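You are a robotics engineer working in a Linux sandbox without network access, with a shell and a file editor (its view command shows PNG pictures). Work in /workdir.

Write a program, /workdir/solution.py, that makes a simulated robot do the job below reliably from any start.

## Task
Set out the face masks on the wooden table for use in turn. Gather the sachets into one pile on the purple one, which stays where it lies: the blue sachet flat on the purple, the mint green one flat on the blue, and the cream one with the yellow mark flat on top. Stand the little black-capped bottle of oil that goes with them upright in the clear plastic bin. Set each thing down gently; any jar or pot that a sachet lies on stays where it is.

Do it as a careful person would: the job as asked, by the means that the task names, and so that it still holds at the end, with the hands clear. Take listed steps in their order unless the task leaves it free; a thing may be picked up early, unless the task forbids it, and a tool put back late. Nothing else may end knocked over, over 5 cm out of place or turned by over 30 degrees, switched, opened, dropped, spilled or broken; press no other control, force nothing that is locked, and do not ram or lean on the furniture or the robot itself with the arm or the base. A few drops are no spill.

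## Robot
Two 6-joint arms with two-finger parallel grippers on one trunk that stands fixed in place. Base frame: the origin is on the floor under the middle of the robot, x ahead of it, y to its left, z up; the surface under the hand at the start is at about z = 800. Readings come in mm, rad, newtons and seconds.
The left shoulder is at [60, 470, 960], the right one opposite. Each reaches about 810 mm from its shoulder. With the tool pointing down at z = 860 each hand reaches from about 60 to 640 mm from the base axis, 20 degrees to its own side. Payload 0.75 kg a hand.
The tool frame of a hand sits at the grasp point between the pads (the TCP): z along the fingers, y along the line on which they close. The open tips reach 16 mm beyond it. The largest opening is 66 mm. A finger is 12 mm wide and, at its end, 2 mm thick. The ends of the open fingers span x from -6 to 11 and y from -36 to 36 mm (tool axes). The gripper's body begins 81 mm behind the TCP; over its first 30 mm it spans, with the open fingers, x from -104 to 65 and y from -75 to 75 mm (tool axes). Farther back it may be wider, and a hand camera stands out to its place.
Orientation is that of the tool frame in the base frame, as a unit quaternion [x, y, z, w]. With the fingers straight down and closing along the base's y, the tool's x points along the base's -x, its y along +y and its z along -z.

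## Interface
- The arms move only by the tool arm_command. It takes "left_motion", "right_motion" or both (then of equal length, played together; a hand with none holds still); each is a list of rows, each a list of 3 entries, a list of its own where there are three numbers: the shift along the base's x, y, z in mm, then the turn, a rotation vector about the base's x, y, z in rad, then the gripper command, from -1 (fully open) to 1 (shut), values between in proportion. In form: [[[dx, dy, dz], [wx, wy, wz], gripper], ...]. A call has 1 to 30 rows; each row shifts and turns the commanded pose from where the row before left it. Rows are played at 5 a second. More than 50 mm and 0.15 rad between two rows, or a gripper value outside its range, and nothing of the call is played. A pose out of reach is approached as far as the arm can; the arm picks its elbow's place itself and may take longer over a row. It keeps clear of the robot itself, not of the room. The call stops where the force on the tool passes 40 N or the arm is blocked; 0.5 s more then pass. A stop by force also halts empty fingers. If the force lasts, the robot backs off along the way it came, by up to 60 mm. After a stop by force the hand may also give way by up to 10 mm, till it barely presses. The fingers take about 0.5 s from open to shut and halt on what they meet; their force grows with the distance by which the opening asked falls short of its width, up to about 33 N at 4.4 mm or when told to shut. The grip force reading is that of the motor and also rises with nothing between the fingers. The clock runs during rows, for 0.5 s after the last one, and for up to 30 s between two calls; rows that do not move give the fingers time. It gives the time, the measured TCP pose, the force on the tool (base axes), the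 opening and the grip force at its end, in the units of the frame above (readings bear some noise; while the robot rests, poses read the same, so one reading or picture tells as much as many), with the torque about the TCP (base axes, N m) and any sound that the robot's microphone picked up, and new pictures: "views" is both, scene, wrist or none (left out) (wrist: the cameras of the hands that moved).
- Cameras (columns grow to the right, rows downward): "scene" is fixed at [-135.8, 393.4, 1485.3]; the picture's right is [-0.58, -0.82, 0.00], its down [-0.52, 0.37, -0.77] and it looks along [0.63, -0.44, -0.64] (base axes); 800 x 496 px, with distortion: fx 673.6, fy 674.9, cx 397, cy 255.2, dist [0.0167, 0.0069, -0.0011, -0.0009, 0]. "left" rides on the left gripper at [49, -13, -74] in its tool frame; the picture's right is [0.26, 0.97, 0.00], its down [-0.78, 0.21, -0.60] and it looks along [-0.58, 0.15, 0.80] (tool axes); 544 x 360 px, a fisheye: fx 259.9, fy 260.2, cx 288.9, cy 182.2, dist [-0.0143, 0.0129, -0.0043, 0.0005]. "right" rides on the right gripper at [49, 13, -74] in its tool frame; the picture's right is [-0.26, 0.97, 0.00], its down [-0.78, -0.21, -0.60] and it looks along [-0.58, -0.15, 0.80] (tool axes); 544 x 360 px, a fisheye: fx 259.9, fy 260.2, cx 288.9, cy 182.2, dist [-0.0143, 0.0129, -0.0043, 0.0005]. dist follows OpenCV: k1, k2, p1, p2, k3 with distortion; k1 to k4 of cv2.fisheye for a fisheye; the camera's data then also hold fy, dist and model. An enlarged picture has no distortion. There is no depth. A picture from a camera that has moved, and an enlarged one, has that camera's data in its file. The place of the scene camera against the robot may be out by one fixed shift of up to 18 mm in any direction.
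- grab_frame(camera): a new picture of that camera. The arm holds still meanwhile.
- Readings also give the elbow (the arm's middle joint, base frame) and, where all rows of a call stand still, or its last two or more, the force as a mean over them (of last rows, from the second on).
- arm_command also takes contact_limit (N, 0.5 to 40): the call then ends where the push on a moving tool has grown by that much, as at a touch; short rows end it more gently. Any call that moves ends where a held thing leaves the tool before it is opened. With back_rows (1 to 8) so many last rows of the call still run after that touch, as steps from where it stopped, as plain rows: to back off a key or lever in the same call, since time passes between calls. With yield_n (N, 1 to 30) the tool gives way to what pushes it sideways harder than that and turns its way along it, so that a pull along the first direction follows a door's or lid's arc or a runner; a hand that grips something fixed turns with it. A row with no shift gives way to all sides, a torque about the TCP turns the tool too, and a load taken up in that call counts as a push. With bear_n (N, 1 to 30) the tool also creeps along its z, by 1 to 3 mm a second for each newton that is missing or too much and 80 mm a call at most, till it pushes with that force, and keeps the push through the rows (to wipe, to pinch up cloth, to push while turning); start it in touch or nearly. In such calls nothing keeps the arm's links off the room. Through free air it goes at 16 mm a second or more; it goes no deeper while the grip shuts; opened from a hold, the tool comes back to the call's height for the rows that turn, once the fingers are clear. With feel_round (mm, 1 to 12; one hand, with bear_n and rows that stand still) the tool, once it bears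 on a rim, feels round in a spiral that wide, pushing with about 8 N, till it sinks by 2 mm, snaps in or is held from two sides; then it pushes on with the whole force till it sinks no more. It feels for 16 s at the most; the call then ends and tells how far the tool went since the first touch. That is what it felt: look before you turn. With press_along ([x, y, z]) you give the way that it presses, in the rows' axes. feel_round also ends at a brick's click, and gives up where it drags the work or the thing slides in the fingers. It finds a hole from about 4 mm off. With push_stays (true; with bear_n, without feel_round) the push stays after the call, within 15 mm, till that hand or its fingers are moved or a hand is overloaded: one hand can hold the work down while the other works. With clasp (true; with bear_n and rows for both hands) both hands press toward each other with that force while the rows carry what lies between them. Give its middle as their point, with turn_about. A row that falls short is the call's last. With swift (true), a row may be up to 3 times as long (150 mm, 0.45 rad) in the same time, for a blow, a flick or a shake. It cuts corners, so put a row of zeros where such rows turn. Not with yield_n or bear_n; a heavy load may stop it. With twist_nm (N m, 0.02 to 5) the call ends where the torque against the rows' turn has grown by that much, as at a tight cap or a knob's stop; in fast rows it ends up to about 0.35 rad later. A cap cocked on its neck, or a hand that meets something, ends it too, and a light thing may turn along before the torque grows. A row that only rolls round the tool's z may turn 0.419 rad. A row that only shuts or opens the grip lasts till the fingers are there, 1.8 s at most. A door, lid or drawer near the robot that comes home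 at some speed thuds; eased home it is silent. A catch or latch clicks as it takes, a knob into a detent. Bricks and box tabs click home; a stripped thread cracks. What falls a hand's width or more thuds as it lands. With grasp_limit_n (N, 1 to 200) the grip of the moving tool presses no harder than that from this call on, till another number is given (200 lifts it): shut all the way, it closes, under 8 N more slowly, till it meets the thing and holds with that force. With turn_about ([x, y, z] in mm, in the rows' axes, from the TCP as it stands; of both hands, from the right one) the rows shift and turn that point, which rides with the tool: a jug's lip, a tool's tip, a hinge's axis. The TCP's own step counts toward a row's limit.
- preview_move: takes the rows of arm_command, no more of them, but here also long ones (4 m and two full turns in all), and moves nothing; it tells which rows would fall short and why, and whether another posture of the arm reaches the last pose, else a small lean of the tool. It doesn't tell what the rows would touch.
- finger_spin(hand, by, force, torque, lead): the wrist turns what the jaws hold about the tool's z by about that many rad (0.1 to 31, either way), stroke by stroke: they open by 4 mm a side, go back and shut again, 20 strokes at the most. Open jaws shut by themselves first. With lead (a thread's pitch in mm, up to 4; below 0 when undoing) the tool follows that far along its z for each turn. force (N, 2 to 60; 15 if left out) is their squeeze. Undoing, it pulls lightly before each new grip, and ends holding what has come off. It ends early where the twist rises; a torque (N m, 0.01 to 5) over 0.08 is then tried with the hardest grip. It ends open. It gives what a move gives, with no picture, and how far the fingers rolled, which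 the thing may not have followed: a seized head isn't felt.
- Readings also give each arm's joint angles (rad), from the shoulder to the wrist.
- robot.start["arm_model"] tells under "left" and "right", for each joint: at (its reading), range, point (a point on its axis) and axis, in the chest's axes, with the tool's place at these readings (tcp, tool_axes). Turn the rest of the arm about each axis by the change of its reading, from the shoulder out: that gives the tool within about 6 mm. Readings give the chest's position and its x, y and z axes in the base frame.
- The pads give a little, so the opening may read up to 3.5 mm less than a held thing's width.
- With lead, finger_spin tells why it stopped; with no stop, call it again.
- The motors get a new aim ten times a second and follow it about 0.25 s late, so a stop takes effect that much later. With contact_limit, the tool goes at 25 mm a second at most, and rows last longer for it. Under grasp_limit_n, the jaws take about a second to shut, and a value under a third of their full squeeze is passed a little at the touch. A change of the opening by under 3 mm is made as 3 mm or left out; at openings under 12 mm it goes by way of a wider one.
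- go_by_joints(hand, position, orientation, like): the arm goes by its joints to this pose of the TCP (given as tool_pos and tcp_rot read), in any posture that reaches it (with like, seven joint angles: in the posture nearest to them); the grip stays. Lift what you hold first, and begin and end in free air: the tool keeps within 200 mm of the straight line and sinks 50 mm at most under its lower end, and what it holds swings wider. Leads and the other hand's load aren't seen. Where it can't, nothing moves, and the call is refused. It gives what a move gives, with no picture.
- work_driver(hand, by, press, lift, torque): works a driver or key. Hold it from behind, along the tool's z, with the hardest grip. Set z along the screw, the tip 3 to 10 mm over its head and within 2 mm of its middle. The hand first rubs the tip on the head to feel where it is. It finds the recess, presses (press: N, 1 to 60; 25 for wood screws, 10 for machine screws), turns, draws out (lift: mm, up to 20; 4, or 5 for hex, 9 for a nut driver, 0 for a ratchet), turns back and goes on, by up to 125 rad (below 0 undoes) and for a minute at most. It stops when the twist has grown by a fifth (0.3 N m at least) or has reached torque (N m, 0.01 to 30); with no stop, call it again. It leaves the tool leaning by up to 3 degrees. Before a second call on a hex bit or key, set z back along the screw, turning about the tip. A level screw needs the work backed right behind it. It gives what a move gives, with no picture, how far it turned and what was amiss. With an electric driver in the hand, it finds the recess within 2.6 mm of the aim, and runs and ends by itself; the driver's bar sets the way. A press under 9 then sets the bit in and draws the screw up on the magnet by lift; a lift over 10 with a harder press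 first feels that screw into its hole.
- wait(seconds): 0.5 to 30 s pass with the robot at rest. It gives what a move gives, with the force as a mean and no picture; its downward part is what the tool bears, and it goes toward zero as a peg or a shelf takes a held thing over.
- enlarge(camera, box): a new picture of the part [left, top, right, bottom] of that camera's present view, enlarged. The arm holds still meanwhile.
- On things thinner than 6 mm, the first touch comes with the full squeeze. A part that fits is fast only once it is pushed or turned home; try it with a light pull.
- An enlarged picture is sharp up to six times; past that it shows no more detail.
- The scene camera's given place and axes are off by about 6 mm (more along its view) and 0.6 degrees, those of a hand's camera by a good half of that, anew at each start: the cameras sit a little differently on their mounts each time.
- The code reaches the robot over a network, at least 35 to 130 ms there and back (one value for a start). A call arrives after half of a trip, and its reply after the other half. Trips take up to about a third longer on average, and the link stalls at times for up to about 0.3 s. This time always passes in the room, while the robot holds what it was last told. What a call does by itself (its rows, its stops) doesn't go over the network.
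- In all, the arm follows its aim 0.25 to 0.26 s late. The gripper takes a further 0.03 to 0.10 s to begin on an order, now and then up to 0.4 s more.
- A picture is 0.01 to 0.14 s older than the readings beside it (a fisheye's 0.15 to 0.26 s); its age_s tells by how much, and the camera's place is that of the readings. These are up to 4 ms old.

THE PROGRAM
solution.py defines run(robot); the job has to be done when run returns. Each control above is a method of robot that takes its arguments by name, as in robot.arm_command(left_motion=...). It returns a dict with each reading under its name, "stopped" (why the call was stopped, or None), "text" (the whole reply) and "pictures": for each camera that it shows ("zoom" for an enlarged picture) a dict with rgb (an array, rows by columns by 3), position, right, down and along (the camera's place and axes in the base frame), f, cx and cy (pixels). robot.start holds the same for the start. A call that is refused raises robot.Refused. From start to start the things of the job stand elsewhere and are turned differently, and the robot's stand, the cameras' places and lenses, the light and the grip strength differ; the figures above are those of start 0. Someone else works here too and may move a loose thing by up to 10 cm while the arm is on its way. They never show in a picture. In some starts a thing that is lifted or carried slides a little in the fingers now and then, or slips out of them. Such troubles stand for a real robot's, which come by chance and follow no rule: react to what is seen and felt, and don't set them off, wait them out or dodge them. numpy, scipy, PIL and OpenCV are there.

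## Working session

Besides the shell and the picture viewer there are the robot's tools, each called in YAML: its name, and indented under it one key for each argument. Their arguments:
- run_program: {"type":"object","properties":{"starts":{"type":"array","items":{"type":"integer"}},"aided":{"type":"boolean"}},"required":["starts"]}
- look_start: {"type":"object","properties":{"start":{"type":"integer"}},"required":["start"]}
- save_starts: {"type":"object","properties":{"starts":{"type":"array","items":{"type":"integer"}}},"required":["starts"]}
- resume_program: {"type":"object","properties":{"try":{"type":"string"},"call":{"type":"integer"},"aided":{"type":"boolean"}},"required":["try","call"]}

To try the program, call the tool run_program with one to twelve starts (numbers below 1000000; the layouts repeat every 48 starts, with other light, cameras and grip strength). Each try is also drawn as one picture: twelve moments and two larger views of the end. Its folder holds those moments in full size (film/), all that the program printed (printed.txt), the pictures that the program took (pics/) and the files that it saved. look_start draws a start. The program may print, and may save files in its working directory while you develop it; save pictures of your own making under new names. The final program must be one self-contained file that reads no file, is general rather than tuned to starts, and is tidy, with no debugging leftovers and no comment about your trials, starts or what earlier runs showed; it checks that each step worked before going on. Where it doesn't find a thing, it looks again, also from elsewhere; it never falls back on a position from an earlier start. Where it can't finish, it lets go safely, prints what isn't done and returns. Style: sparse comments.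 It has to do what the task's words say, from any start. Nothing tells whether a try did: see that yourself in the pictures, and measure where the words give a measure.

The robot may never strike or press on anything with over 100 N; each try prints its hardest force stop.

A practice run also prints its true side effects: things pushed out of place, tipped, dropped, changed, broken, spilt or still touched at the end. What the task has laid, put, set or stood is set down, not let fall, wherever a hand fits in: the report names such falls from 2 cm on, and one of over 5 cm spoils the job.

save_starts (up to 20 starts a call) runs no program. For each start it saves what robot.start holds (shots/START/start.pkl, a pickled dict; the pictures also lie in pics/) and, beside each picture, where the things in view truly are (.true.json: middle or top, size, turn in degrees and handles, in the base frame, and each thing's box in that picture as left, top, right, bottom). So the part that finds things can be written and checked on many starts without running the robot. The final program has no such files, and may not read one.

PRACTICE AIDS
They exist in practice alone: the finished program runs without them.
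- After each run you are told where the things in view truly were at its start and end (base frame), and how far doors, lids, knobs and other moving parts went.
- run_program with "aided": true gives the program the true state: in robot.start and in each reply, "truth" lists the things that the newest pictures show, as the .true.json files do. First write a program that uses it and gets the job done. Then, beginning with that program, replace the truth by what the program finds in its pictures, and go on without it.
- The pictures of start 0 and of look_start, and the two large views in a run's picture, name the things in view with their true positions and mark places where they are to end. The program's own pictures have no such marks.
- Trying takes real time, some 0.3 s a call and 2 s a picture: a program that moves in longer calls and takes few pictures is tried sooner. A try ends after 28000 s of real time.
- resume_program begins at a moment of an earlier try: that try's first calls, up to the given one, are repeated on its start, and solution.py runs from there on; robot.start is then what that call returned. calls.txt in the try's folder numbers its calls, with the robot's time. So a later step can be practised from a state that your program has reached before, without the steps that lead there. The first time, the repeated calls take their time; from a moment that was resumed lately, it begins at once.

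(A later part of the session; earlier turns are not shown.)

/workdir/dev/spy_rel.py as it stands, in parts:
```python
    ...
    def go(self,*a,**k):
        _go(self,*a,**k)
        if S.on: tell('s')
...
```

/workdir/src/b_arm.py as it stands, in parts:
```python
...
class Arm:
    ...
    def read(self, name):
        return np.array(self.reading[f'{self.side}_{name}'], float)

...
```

```bash
cd /workdir && cp src/d_plan.py dev/d_plan_sink.py && cp src/e_job.py dev/e_job_sink.py && cp dev/src_100/d_plan.py dev/src_100/e_job.py src/ && cat dev/spy_rel.py dev/mk.sh dev/relstat.py && cat src/b_arm.py
```

```text
def _spy_rel():
    S=type('S',(),{})(); S.on=False
    _withdraw,_go=Job.withdraw,Arm.go
    def tell(tag):
        arm,hold,last=S.arm,S.hold,S.last; ahead,pitch=level(last[3]),last[4]; across=ahead*np.sin(pitch)+UP*np.cos(pitch); H=about(2,last[3])
        r=TAP.grab_frame(camera=arm.side); p=arm.point(hold); low=p[:3]-across*arm.read('width')/2
        W=[t for t in r['truth'] if 'corners' in t and norm(np.array(t['centre'])-low)<130]
        if not W: return
        t=max(W,key=lambda t:t['centre'][2]+t['top_z']); C=(np.array(t['corners'])-last[:3])@H; C=C[np.argsort(C[:,0])]
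        if tag=='0': S.far=C[2:,0].mean()
        S.out.append((C[2:,0].mean()-S.far,C[:2,0].mean(),C[:2,2].mean()+last[2]-800,(low-last[:3])@ahead,low[2]-800,p[4]/DEG))
    def withdraw(self,last):
        S.arm,S.hold,S.last,S.out=self.arms[self.load.hold.side],self.load.hold,last,[]
        tell('0'); S.on=True
        try: _withdraw(self,last)
        finally: S.on=False
        o=np.array(S.out); TAP.mark('release',o=o)
        w=plan_release(S.hold,last,self.solids()); print('[s%d/%d b%d %+d %+d z%d/%d]'%(round(w[1,2]-w[2,2]),round(w[1,2]-w[3,2]),-o[0,1],o[1,0],o[2,0],o[2,2],o[2,4]) if len(o)>2 else '[]',end=' ')
    def go(self,*a,**k):
        _go(self,*a,**k)
        if S.on: tell('s')
    Job.withdraw,Arm.go=withdraw,go
    Job.square=lambda self,name: None
    Job.stand_bottle=lambda self: None
_spy_rel()
#!/bin/bash
cd /workdir; cat src/[a-y]_*.py "$@" dev/hook.py > solution.py; python -m py_compile solution.py
exec(open('/workdir/dev/lib.py').read())
for n in sys.argv[1:]:
  for d in sorted(glob.glob('/workdir/runs/%03d_start*'%int(n))):
    L=pickle.load(open(d+'/log.pkl','rb')); name=None
    for r in L:
        if r['call']=='mark' and r['tag']=='pick': name=r['name']
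        if r['call']=='mark' and r['tag']=='release' and (name=='blue' or '-a' in os.environ.get('O','')):
            print(d.split('start')[1],name[:2],'p%d'%r['o'][0,5],' | '.join('far%+3d near%4d z%2d tip%4d z%2d'%tuple(a[:5]) for a in r['o']))


# ---------------------------------------------------------------- moving an arm

# The opening that holds a sachet lightly; under the full squeeze it would twist in the fingers.
PINCH = 1.6
# Fingers that shut any further than this on the bottle follow its shoulder when it slides, and squeeze it out.
CLASP = 2 * BOTTLE_RADIUS - 4
WIDE = 58.


class Arm:
    """One arm. Its joints truly stand `offsets` beyond their readings, and the hand a further `slack` away."""

    def __init__(self, robot, side):
        self.robot, self.side, self.reading = robot, side, robot.start
        self.offsets, self.slack, self.opening, self.wood_hues = np.zeros(6), np.zeros(3), 66., []
        self.forget_aim()

    def forget_aim(self):
        self.aim, self.trend, self.bias, self.anchored = self.read_pose(), np.zeros(6), np.zeros(6), False

    def anchor(self):
        """Rows count from the commanded pose, which only a move by the joints makes known exactly."""
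        tcp, axes = self.read_pose()
        inward = -level(bearing(self.side, tcp))
        for goal in (tcp + 20 * UP, tcp + 10 * UP + 20 * inward, tcp + 35 * inward, tcp):
            with suppress(self.robot.Refused):
                self.reading = self.robot.go_by_joints(
                    hand=self.side, position=goal.tolist(), orientation=Rotation.from_matrix(axes).as_quat().tolist(),
                    like=self.read('joint angles').tolist())
                self.aim, self.anchored = (goal, axes), True
                return

    def read(self, name):
        return np.array(self.reading[f'{self.side}_{name}'], float)

    def read_pose(self):
        return self.read('tool_pos'), Rotation.from_quat(self.read('tcp_rot')).as_matrix()

    def true_pose(self):
        tcp, axes = forward(self.side, self.joints + self.offsets)
        return tcp + self.slack, axes

    def point(self, hold):
        """The waypoint at which the hand is."""
        tcp, axes = self.true_pose()
        _, across, along = (axes @ about(2, -hold.roll)).T
        heading = np.arctan2(-across[0], across[1])
        return waypoint(tcp + TIP * along, heading, np.arctan2(-along[2], along @ level(heading)), self.opening)

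    @property
    def joints(self):
        return np.delete(self.read('joint angles'), 2)

    def lag(self, q):
        """How far friction and weight leave each joint from its command, given the way it last moved."""
        elbow, wrist, axes = links(self.side, q)
        weight = (wrist + 80 * axes[:, 2] - [SHOULDER[self.side], elbow]) @ level(q[0] * SENSE[self.side][0])
        rising = np.array([-3.3, .022 * weight[0] - 6, 0, -4, -4, -4])
        falling = np.array([2.5, .09 * weight[0], .036 * weight[1] + 5, 2.5, 2.5, 2.5])
        return (rising * (1 + self.trend) + falling * (1 - self.trend)) / 2000 + self.bias

    def play(self, aims, strict=True):
        """Leads the command through a list of (tcp, axes, opening); if strict, all of them have to be in reach."""
        steps, rows, (tcp, axes) = [], [], self.aim
        for goal, goal_axes, opening in aims:
            shift, swing = goal - tcp, turn_of(goal_axes @ axes.T)
            count = int(max(norm(shift) / 48, norm(swing) / .145)) + 1
            steps += [(tcp + shift * t, turn(swing * t) @ axes, opening) for t in np.arange(1, count + 1) / count]
            rows += [[(shift / count).tolist(), (swing / count).tolist(), float(1 - opening / 33)]] * count
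            tcp, axes = goal, goal_axes
        done = min(len(rows), 30)
        anchored, self.anchored = self.anchored, False
        self.reading = self.robot.arm_command(**{self.side + '_motion': rows[:done]})
        self.aim, self.opening, stop = steps[done - 1][:2], steps[done - 1][2], self.reading['stopped']
        short = 'out of reach' in self.reading['text']
        # A pad of a light pinch may lose touch for a moment, which the robot takes for a lost hold.
        unloaded = self.opening == PINCH and re.search(r'row (\d+).*left the tool', stop or '')
        if unloaded:
            self.trend, done = np.array([0., 1, 1, 0, 0, 0]), int(unloaded[1])
            self.aim = forward(self.side, self.joints - self.lag(self.joints) + self.bias)
        elif stop or short and strict:
            self.forget_aim()
            raise Trouble(f"the {self.side} arm stopped: {stop or 'out of reach'}")
        else:
            self.anchored = anchored and not short
        if steps[done:]:
            self.play(steps[done:], strict)

    def follow(self, path, openings):
        aims, before = [], self.joints
        for q, opening in zip(path, openings):
            self.trend, before = np.clip(self.trend + (q - before) / .002, -1, 1), q
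            aims.append((*forward(self.side, q - self.lag(q)), opening))
        self.play(aims)

    def settle(self, q):
        goal, goal_axes = forward(self.side, q)
        for _ in range(2):
            tcp, axes = forward(self.side, self.joints)
            if norm(tcp - goal) < 1.8 and norm(turn_of(axes @ goal_axes.T)) < .02:
                break
            miss = np.clip(self.joints - q, -.015, .015)
            self.bias += .7 * miss * (np.abs(self.trend) > .9)
            self.follow([q], [self.opening])

    def solve(self, hold, way):
        tcp, axes = poses(hold, way)
        joints, span = inverse(self.side, tcp - self.slack, axes)
        joints = joints - self.offsets
        joints[..., 2] = np.maximum(joints[..., 2], ELBOW_SKEW + .12)
        if span.max() > 606 or (joints < LOW).any() or (joints > HIGH).any():
            raise Trouble(f'the {self.side} arm cannot take up a planned pose')
        return joints

    def go(self, hold, way, step=12., exact=False):
        """Goes along waypoints, the first being about where the hand is."""
        way = refine(way, step, step / 200)
        counts = np.abs(np.diff(self.solve(hold, way), axis=0)).max(1) // .12 + 1
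        way = np.concatenate([way[:1]] + [np.linspace(a, b, int(n) + 1)[1:] for a, b, n in zip(way, way[1:], counts)])
        path = self.solve(hold, way)
        if np.abs(np.diff(np.r_[[self.joints], path], axis=0)).max() > .6:
            raise Trouble(f'the {self.side} wrist would have to flip')
        self.follow(path[1:], way[1:, 5])
        if exact:
            self.settle(path[-1])

    def swing(self, goal, opening, solids):
        """Goes by the joints, with the shoulder raised on the way as far as is needed to clear things."""
        if not self.anchored:
            self.anchor()
        count = int(np.abs(goal - self.joints).max() / .09) + 3
        straight, arch = np.linspace(self.joints, goal, count), np.sin(np.linspace(0, np.pi, count)) ** .6
        paths = [straight - np.outer(arch, [0, lift, 0, 0, 0, 0]) for lift in (.4, 0, .12, .25)]
        costs = [room_cost(self.side, path + self.offsets, np.full(count, 66.), solids, 45) for path in paths]
        path = paths[np.argmin(np.add(costs, [.3, 0, .1, .2]))]
        self.bias[:], self.slack[:] = 0, 0
        self.follow(path[1:], np.linspace(self.opening, opening, count)[1:])

    def shift(self, vector, step):
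        """Moves straight on from the last command, whatever the arm's lag."""
        (tcp, axes), count = self.aim, int(norm(vector) / step) + 1
        self.play([(tcp + vector * t, axes, self.opening) for t in np.arange(1, count + 1) / count], False)

    def grip(self, opening, rows=4):
        self.play([(*self.aim, value) for value in np.linspace(self.opening, opening, rows + 1)[1:]], False)

    def pinch(self):
        """Shuts on a sachet, and anew if the full squeeze has set in."""
        for tries_left in range(3, -1, -1):
            self.grip(PINCH, 1)
            if self.read('finger_force') < 10:
                self.pause()
            if self.read('finger_force') < 10 or not tries_left:
                break
            self.grip(8, 1)
        if self.read('width') > PINCH + 2:
            raise Trouble('the fingers have not closed on the sachet')

    def lower(self, hold, point, step=7.):
        """Goes down in steps to a little below a waypoint, or till the hand is held up; tells the height left."""
        left = self.point(hold)[2] - point[2]
        last = shifted(point, left * UP)
        for height in np.arange(left - step, -2 * step, -step):
            way = np.array([last, shifted(point, height * UP)])
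            self.go(hold, way, step / 2)
            last, left = way[1], self.point(hold)[2] - point[2]
            if left > height + 11:
                break
        return left

    def release(self):
        self.grip(self.read('width') + 2, 1)
        self.grip(WIDE, 6)
        self.shift(130 * UP, 8)

    def pause(self, seconds=.5):
        self.reading = self.robot.wait(seconds=seconds)
        if self.reading['stopped']:
            self.forget_aim()

    def shoot(self):
        self.pause()
        return Shot(self.robot.grab_frame(camera=self.side)['pictures'][self.side], self)
```

```bash
cd /workdir && cat src/e_job.py
```

```text
# ---------------------------------------------------------------- the job

OVERVIEW = ((400, 220), (570, 170), (420, -10), (380, -150), (510, -170))
WIDER = ((300, 80), (640, 20), (330, 340), (560, 350), (330, -280), (720, 200), (450, 480), (470, -320))
TRIES, KEPT_SHOTS = 6, 12
RAISED, JUT = TABLE + 30, 22.


class Job:
    def __init__(self, robot):
        self.world, self.shots = World(), deque(maxlen=KEPT_SHOTS)
        self.hints, self.sightings = {}, {name: [] for name in ORDER}
        self.stands, self.piled, self.pushes = {}, ['purple'], 0
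        self.arms = {side: Arm(robot, side) for side in SHOULDER}
        self.out, self.load, self.stop, self.failed = set(SHOULDER), None, None, []
        self.bottling = self.bin_checked = False
        self.failures = Trouble, robot.Refused

    def solids(self, without=None):
        world = self.world
        solids = [PLATFORM] + [stand for name, stand in self.stands.items() if name != without]
        for name, place in world.sachets.items():
            if name != without and (name not in self.piled or without == 'bottle'):
                solids += [slab(place), stand_under(place)]
        if 'bottle' in world.known and without != 'bottle':
            solids.append(cylinder(world['bottle'], BOTTLE_RADIUS, BOTTLE_HEIGHT))
        if 'bin' in world.known:
            solids.append(Solid(world['bin'], BIN, 16., without == 'bottle'))
        return solids

    def park(self, side):
        rest = waypoint([290, 540 * OUTWARD[side], 1090], 15 * DEG * OUTWARD[side], 80 * DEG, 66)
        self.arms[side].swing(inverse(side, *poses(Hold(side, 0), rest))[0], 66, self.solids())
        self.out.discard(side)

    def use(self, side):
        for other in self.out - {side}:
            self.park(other)
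        self.out.add(side)
        return self.arms[side]

    def begin(self, hold, point):
        """Brings an empty hand to the raised first point of a way."""
        arm = self.use(hold.side)
        arm.swing(arm.solve(hold, point[None])[0], point[5], self.solids())
        return arm

    def convey(self, point):
        """Brings the laden hand to a raised point."""
        hold = self.load.hold
        arm = self.arms[hold.side]
        arm.slack[:] = 0
        if not arm.anchored:
            arm.anchor()
        arm.go(hold, carry(hold, arm.point(hold), opened(point, arm.opening), self.solids())[1], 20)
        if self.bottle_lost():
            raise Trouble('the bottle has left the fingers')
        return arm

    def bottle_lost(self):
        arm = self.arms[self.load.hold.side] if isinstance(self.load, Reach) else None
        return bool(arm) and arm.read('finger_force') < 2 and arm.read('width') < CLASP + 1

    # ---- looking

    def identify(self, shot, name):
        """Looks for a sachet all over a picture. A part of its outline leaves its height in doubt till seen again."""
        layer, slack = self.piled.index(name) if name in self.piled else 0, shot.slack
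        heights = TABLE + SACHET[2] + np.array([2 * SACHET[2] * layer, *STAND_HEIGHTS * (name != 'purple')])
        for score, place in search_sachet(shot, name, heights, self.world.sachets):
            low = name in self.piled and place[2] < RAISED
            doubt = [30, 30, .5 if low else 20, .4]
            if score < .25:
                return
            self.hints[name] = max(self.hints.get(name, (0,)), (score, *place[:3]))
            trial = self.world.copy()
            trial.put(name, place, doubt)
            fitting = trial.update(shot, list(trial.sachets))[name]
            found, sides, sure = trial[name], by_side(np.isin(np.arange(len(EDGE)), fitting)) > .25, False
            if score > .45 and abs(found[2] - place[2]) < 10 and len(fitting) >= 45 and sides.sum() >= 3:
                again = any(norm((eye - shot.eye)[:2]) > 100 and norm((old - found)[:3]) < 10
                            for eye, old in self.sightings[name])
                sure = again or (low or sides.all()) and shot.spill(name, trial.sachets) < .52
                self.sightings[name].append((shot.eye, found))
            shot.slack = slack
            shot.calibrate(self.world[shot.side])
            if sure:
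                self.world.put(name, found, doubt)
                return

    def forget(self, name):
        self.hints[name], self.sightings[name] = (.3, *self.world[name][:3]), []
        self.world.known.discard(name)

    def misses(self, shot, name, sachets, fitting, least):
        """Whether a picture shows a sachet not to be at its place, which a held one might merely hide."""
        poor = fitting < least * max(shot.open_edge(name, sachets), 36)
        if self.load:
            return poor and shot.share(shot.wood(), name, sachets) > .15
        return poor or shot.tint(name, sachets) < .35

    def look(self, arm, watch=None, least=.4, seek=()):
        """Takes a picture into the estimate. A watched sachet may have shifted, and is forgotten if it has gone."""
        shot = arm.shoot()
        shot.calibrate(self.world[arm.side])
        if isinstance(self.load, Grasp):
            point = arm.point(self.load.hold)
            blank(shot.clear, shot.pixels(sheet_points(self.load, point[None], droop(point[4:5]))), 12)
        self.world.aim(shot)
        for name in seek:
            if name not in self.world.known:
                self.identify(shot, name)
        worlds = [self.world.copy()]
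        if watch:
            worlds.append(self.world.copy())
            worlds[1].put(watch, self.world[watch], [15, 15, 3, .2])
        fits, first = [], shot.slack
        for world in worlds:
            shot.slack = first
            shot.calibrate(world[arm.side])
            fits.append((len(world.update(shot, list(world.sachets)).get(watch, ())), shot.slack))
        moved = fits[-1][0] > 1.15 * fits[0][0] + 6
        world, (fitting, shot.slack) = worlds[moved], fits[moved]
        shot.calibrate(world[arm.side])
        if watch and self.misses(shot, watch, world.sachets, fitting, least):
            self.forget(watch)
            return False
        self.world, arm.offsets, arm.slack = world, world[arm.side][:6], shot.slack[:3].copy()
        self.shots.append(shot)
        return True

    def view(self, target, distance=340., choice=0, **options):
        """Looks at a point with the handiest camera, or with the laden hand's from somewhere above."""
        if self.load:
            hold, spot = self.load.hold, target[:2] + 60 * level(2.4 * choice)[:2]
            here, ahead = self.arms[hold.side].point(hold), bearing(hold.side, spot)
            points = [np.r_[spot - 40 * level(heading)[:2], here[2], heading, here[4:]]
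                      for heading in ahead + np.arange(-2, 3) * .7]
            cost, way = min((carry(hold, here, point, self.solids()) for point in points), key=lambda way: way[0])
            if np.isfinite(cost):
                self.look(self.convey(way[-1]), **options)
            return
        views = [(cost + 3 * (side not in self.out), side, joints)
                 for side in SHOULDER for cost, side, joints in viewpoints(side, np.array(target, float), distance)]
        if views:
            _, side, joints = sorted(views, key=lambda view: view[0])[choice % len(views)]
            arm = self.use(side)
            arm.swing(joints - arm.offsets, 66, self.solids())
            self.look(arm, **options)

    def calibrated(self, shots):
        for shot in shots:
            shot.calibrate(self.world[shot.side])
        return shots

    def recent(self, count):
        return self.calibrated(list(self.shots)[-count:])

    def find_sachet(self, name):
        spots = iter(OVERVIEW + WIDER)
        for attempt in range(18):
            if name in self.world.known:
                return self.world[name]
            hint = self.hints.pop(name, None)
            if hint and attempt % 4 < 3:
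                self.view(hint[1:], 380, 3 * (attempt % 4) + attempt // 4, seek=[name])
            else:
                self.view([*next(spots, OVERVIEW[0]), TABLE + 30], 400, seek=[name])
        raise Trouble(f'the {name} sachet is not to be seen')

    def check_sachet(self, name):
        if name in self.world.known:
            self.view(self.world[name][:3], 300, watch=name)
        return self.find_sachet(name)

    def spot_bottle(self, guess, least):
        """Tells whether the newest picture has the bottle about at a place, and notes where."""
        search = search_lying if lying(guess) else search_standing
        score, place = search(self.recent(1), self.world, around(guess, 16))
        if score > least:
            # The flatter the line of sight to the cap, the less it tells about the distance.
            sight = place[:3] + UP * BOTTLE_HEIGHT * (not lying(place)) - self.shots[-1].eye
            ahead, doubt = level(np.arctan2(sight[1], sight[0])), max(1 - 2 * (sight[2] / norm(sight)) ** 2, 0)
            place[:3] -= ahead * doubt * ((place - guess)[:3] @ ahead)
            self.world.put_beside('bottle', place)
        else:
            self.world.known.discard('bottle')
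        return score > least

    def guess_bottle(self, count, allowed):
        finds = [search(self.recent(count), self.world, allowed) for search in (search_standing, search_lying)]
        return max(finds, key=lambda find: find[0])

    def find_bottle(self):
        """Looks at the bottle's place, then round about; it takes several views to tell standing from fallen."""
        guess, untried = self.world['bottle'], self.world.table > 0
        near = [guess[:2]] * 2 + [guess[:2] + 60 * level(2.1 * step)[:2] for step in range(3)]
        for attempt, spot in enumerate([*near, *OVERVIEW, *WIDER[:4]]):
            if 'bottle' not in self.world.known:
                self.view([*spot, TABLE + 50], 400, attempt)
                score, guess = self.guess_bottle(1, untried)
                if score < .5:
                    continue
                untried &= ~around(guess, 30)
                for step in range(3):
                    self.view([*(guess[:3] + 60 * level(2.1 * step))[:2], TABLE + 50], 380, step)
                score, guess = self.guess_bottle(3, around(guess, 120))
                if score < .4:
                    continue
            self.view([*guess[:2], TABLE + 70], 300, attempt)
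            if self.spot_bottle(guess, .58):
                return self.world['bottle']
        raise Trouble('the bottle is not to be seen')

    def find_bin(self):
        """Looks at the bin from three places at a time till it shows twice in the same place."""
        for attempt in range(4):
            for step, offset in enumerate(([0, 0, 0], [45, 45, 0], [0, -60, 0])):
                self.view(self.world['bin'][:3] + offset, 300, 2 * attempt + step)
            last = self.world['bin']
            place = search_bin(self.recent(3), self.world.sachets, around(last, 140))[1]
            self.world.put_beside('bin', place)
            if norm((place - last)[:2]) < 14 and abs(wrap(place[3] - last[3], np.pi)) < 8 * DEG:
                return
        raise Trouble('the bin is not to be made out')

    def survey(self):
        self.use('left')
        for spot in OVERVIEW:
            self.view([*spot, TABLE + 30], 400, seek=ORDER)
        overview = self.recent(len(OVERVIEW))
        for name in ORDER:
            with suppress(Trouble):
                self.find_sachet(name)
        shots = self.calibrated(overview + [shot for shot in self.shots if shot not in overview])
        self.world.table = tabletop(shots, self.world.sachets)
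        self.world.put_beside('bottle', search_standing(shots, self.world)[1])
        self.world.put_beside('bin', search_bin(shots, self.world.sachets, self.world.table > 0)[1])

    # ---- the sachets

    def pile(self):
        """Where the pile takes the next sachet: between the middles of its lowest and its uppermost one."""
        first, last = self.world[self.piled[0]], self.world[self.piled[-1]]
        return np.r_[(first[:2] + last[:2]) / 2, TABLE + SACHET[2] * (2 * len(self.piled) - 1), first[3]]

    def pick(self, name, grasp):
        def way():
            return grasp_way(grasp, self.world[name])

        arm, hold = self.begin(grasp.hold, way()[0]), grasp.hold
        for step, least in enumerate((.4, .25)):
            if not self.look(arm, name, least):
                raise Trouble(f'the {name} sachet is not where it was')
            arm.go(hold, way()[step:step + 2], exact=step > 0)
        self.look(arm)
        place = self.world[name]
        take, draw = grasp_way(grasp, place), draw_way(grasp, place)
        self.stands.setdefault(name, stand_under(place))
        self.forget(name)
        arm.go(hold, take[2:4], 8, exact=True)
        arm.go(hold, take[3:6], 4)
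        if grasp.draw:
            arm.pinch()
            arm.go(hold, draw[:2], 4)
            arm.go(hold, draw[1:5], 4, exact=True)
            arm.go(hold, draw[4:], 4)
        arm.pinch()
        self.load = grasp
        arm.go(hold, opened(take[5:], PINCH))
        self.look(arm)
        if self.shots[-1].tint(name, {name: place}) > .65:
            self.load = None
            raise Trouble(f'the {name} sachet has stayed on its stand')

    def withdraw(self, last):
        """Opens the fingers and draws them out from under the laid sachet."""
        hold, self.load = self.load.hold, None
        arm, away = self.arms[hold.side], release_way(hold, last)
        arm.go(hold, away[:2], 6)
        arm.go(hold, away[1:3], 5)
        arm.go(hold, away[2:], 15)

    def lay(self, name, lay, least):
        def way():
            return lay_way(grasp, lay, self.pile())[0]

        def look():
            seen, change = self.look(arm, self.piled[-1], least), self.pile() - planned
            if not seen or norm(change[:2]) > 12 or abs(change[3]) > 6 * DEG:
                raise Trouble('the pile is not where it was')

        grasp, planned = self.load, self.pile()
        arm = self.convey(way()[0])
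        look()
        arm.go(grasp.hold, way()[:2])
        look()
        down = way()[1:]
        arm.go(grasp.hold, down, 8, exact=True)
        laid = self.pile() + np.r_[lay.offset + 2 * SACHET[2] * UP, lay.turn - grasp.angle]
        self.world.put(name, laid, [12, 12, 1, .15])
        self.piled.append(name)
        self.withdraw(down[-1])

    def fetch(self, name):
        place, solids = self.world[name], self.solids(name)
        stand = self.stands.get(name, stand_under(place))
        grasp, lay = plan_sachet(place, stand.place, self.pile(), solids, solids + [stand], self.failed)
        self.failed.append(grasp)
        self.pick(name, grasp)
        self.lay(name, lay, .45)

    def square(self, name):
        """Pushes the first sachet home by its edge if it juts out far; a later one would drag others along."""
        def way():
            return push_way(push, self.world[name])

        while len(self.piled) == 2 and self.pushes < 2:
            place, base = self.world[name], self.world['purple']
            push = norm((place - base)[:2]) > JUT and plan_push(place, base, self.solids())
            if not push:
                return
            self.pushes += 1
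            arm = self.begin(push.hold, way()[0])
            if not self.look(arm, name, .25) or norm((self.world[name] - place)[:2]) > 8:
                raise Trouble(f'the {name} sachet is not where it was')
            arm.go(push.hold, way()[:2], exact=True)
            self.look(arm)
            path = way()
            self.world.put(name, push.outcome, [12, 12, 1, .15])
            arm.go(push.hold, path[1:3], 6, exact=True)
            arm.go(push.hold, path[2:5], 4)
            arm.go(push.hold, path[4:], 10)
            self.check_sachet(name)

    def stack(self, name):
        if name not in self.piled:
            self.find_sachet(self.piled[-1])
            if self.load:
                self.lay(name, plan_lay(self.load, self.pile(), self.solids()), 0)
            elif self.find_sachet(name)[2] > RAISED:
                self.fetch(name)
            else:
                self.piled.append(name)
        if self.check_sachet(name)[2] > RAISED:
            self.piled.pop()
            raise Trouble(f'the {name} sachet is still on its stand')
        self.square(name)
        if not lies_within(self.world[name], self.world[self.piled[-2]], SACHET):
            raise Trouble(f'the {name} sachet lies off the pile')

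    # ---- the bottle

    def bin_floor(self):
        return self.world['bin'] + [0, 0, BIN_FLOOR - BIN[2], 0]

    def take_bottle(self, reach):
        arm, hold = self.begin(reach.hold, bottle_way(reach, self.world['bottle'], True)[0]), reach.hold
        for step in range(2):
            self.look(arm)
            if not self.spot_bottle(self.world['bottle'], .38):
                raise Trouble('the bottle is not where it was')
            arm.go(hold, bottle_way(reach, self.world['bottle'], True)[step:step + 2], 8, exact=True)
        arm.grip(2 * BOTTLE_RADIUS + 6)
        arm.grip(CLASP)
        arm.pause()
        if arm.read('finger_force') < 4 or not CLASP + 1 < arm.read('width') < CLASP + 4.5:
            self.world.known.discard('bottle')
            raise Trouble('the fingers are not well round the bottle')
        self.load = reach
        arm.go(hold, opened(bottle_way(reach, self.world['bottle'])[::-1], CLASP), 10)

    def put_bottle(self, stop):
        """Sets the bottle down at a stop, or without one in the bin; by touch, as it may have slid in the fingers."""
        goal, offsets = (self.bin_floor(), IN_THE_BIN) if stop is None else (stop, ON_THE_SPOT)
        hold, reach = self.load.hold, plan_put(self.load, goal, offsets, self.solids('bottle'))
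        way = opened(bottle_way(reach, goal), CLASP)
        arm = self.convey(way[0])
        self.look(arm)
        if stop is None and not self.bin_checked:
            self.bin_checked = True
            if norm((search_bin(self.recent(1), self.world.sachets, around(goal, 140))[1] - goal)[:2]) > 16:
                self.find_bin()
                return self.put_bottle(stop)
        arm.go(hold, way[:2], 8)
        if arm.lower(hold, way[2]) > 58 or self.bottle_lost():
            raise Trouble('the bottle found no footing')
        self.world.put_beside('bottle', np.r_[placed(goal, reach.offset), goal[3]])
        self.load = None
        arm.release()

    def stand_bottle(self):
        self.bottling, self.bin_checked = True, False
        self.find_bin()
        if self.load:
            self.put_bottle(self.stop)
        for leg in range(5):
            foot, goal, solids = self.find_bottle(), self.bin_floor(), self.solids('bottle')
            if not lying(foot) and lies_within(foot, goal, BIN - BOTTLE_RADIUS):
                return
            ways = [(*plan_bottle(foot, goal, IN_THE_BIN, solids, self.failed), None)]
            if ways[0][0] > 22 + 12 * leg:
                spots = bare_table(self.recent(KEPT_SHOTS), self.world.sachets, 78)
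                ways.append(plan_relay(foot, goal, spots, solids, self.failed))
            _, reach, self.stop = min(ways, key=lambda way: way[0])
            if reach is None:
                raise Trouble('there is no way to take the bottle to the bin')
            self.failed.append(reach)
            self.take_bottle(reach)
            self.failed.pop()
            self.put_bottle(self.stop)
        raise Trouble('the bottle has not come to stand in the bin')

    # ---- setbacks

    def back_off(self):
        if self.bottle_lost():
            self.world.put_beside('bottle', np.r_[self.arms[self.load.hold.side].true_pose()[0][:2], TABLE, 0])
            self.world.known.discard('bottle')
            self.load = None
        for side in self.out:
            arm = self.arms[side]
            tcp, axes = arm.true_pose()
            height = carry_height(self.load) if isinstance(self.load, Grasp) else TABLE + 190
            if tcp[2] < height - 20:
                with suppress(*self.failures):
                    if not self.load and self.bottling:
                        arm.grip(WIDE, 6)
                    elif not self.load:
                        arm.grip(max(arm.opening, 14))
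                        arm.shift(-70 * axes[:, 2], 6)
                    arm.shift((height + 15 - arm.true_pose()[0][2]) * UP, 10)

    def lay_aside(self):
        """Lays the held sachet where the pile last lay, or else on the bare table."""
        grasp, solids = self.load, self.solids()
        here = self.arms[grasp.hold.side].point(grasp.hold)
        spots = bare_table(self.recent(KEPT_SHOTS), self.world.sachets, 150)
        spots = spots[np.argsort(norm(spots - here[:3]))[:160:8]]
        for place in [self.pile(), *(np.r_[spot + SACHET[2] * UP, 0] for spot in spots)]:
            with suppress(Trouble):
                way = lay_way(grasp, plan_lay(grasp, place, solids), place)[0]
                self.convey(way[0]).go(grasp.hold, way, 8)
                return self.withdraw(way[-1])

    def let_go(self):
        """Sets down what is held at a safe place, or else on the spot."""
        load, hold = self.load, self.load.hold
        arm = self.arms[hold.side]
        with suppress(*self.failures):
            if isinstance(load, Grasp):
                self.lay_aside()
            else:
                self.put_bottle(self.world['bottle'])
        if self.load:
            self.load = None
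            with suppress(*self.failures):
                here, height = arm.point(hold), sum(spans(load.angle)[1:]) if isinstance(load, Grasp) else 15
                arm.lower(hold, shifted(here, (TABLE + height - here[2]) * UP))
            with suppress(*self.failures):
                arm.release()

    def attempt(self, step, *arguments):
        """Tries a step a few times, and tells whether it was done."""
        self.failed = []
        for _ in range(TRIES):
            try:
                step(*arguments)
                return True
            except self.failures as trouble:
                print('Setback:', trouble)
                self.back_off()
        if self.load:
            self.let_go()
        return False

    def do(self):
        """Returns what is left undone."""
        undone, ready = [], self.attempt(self.survey)
        for name in ORDER[1:]:
            if undone or not (ready and self.attempt(self.stack, name)):
                undone.append(f'the {name} sachet is not on the pile')
        if not (ready and self.attempt(self.stand_bottle)):
            undone.append('the bottle does not stand in the bin')
        for side in list(self.out):
            self.attempt(self.park, side)
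        return undone


def run(robot):
    undone = Job(robot).do()
    if undone:
        print('Not done:', '; '.join(undone))
    else:
        print('Done: the sachets are piled and the bottle stands in the bin.')
```

```bash
cd /workdir && python - <<'E'
p='src/e_job.py'; s=open(p).read()
s=s.replace("arm.go(hold, away[1:3], 5)","arm.go(hold, away[1:3], 2.5)"); open(p,'w').write(s)
p='dev/spy_rel.py'; s=open(p).read()
import re
a=s.index("        w=plan_release"); b=s.index("    def go(")
s=s[:a]+"        print('[b%d %+d %+d z%d/%d]'%(-o[0,1],o[1,0],o[2,0],o[2,2],o[2,4]) if len(o)>2 else '[]',end=' ')\n"+s[b:]
open(p,'w').write(s)
E
dev/mk.sh dev/spy.py dev/spy_rel.py && echo ok
```

```text
ok
```

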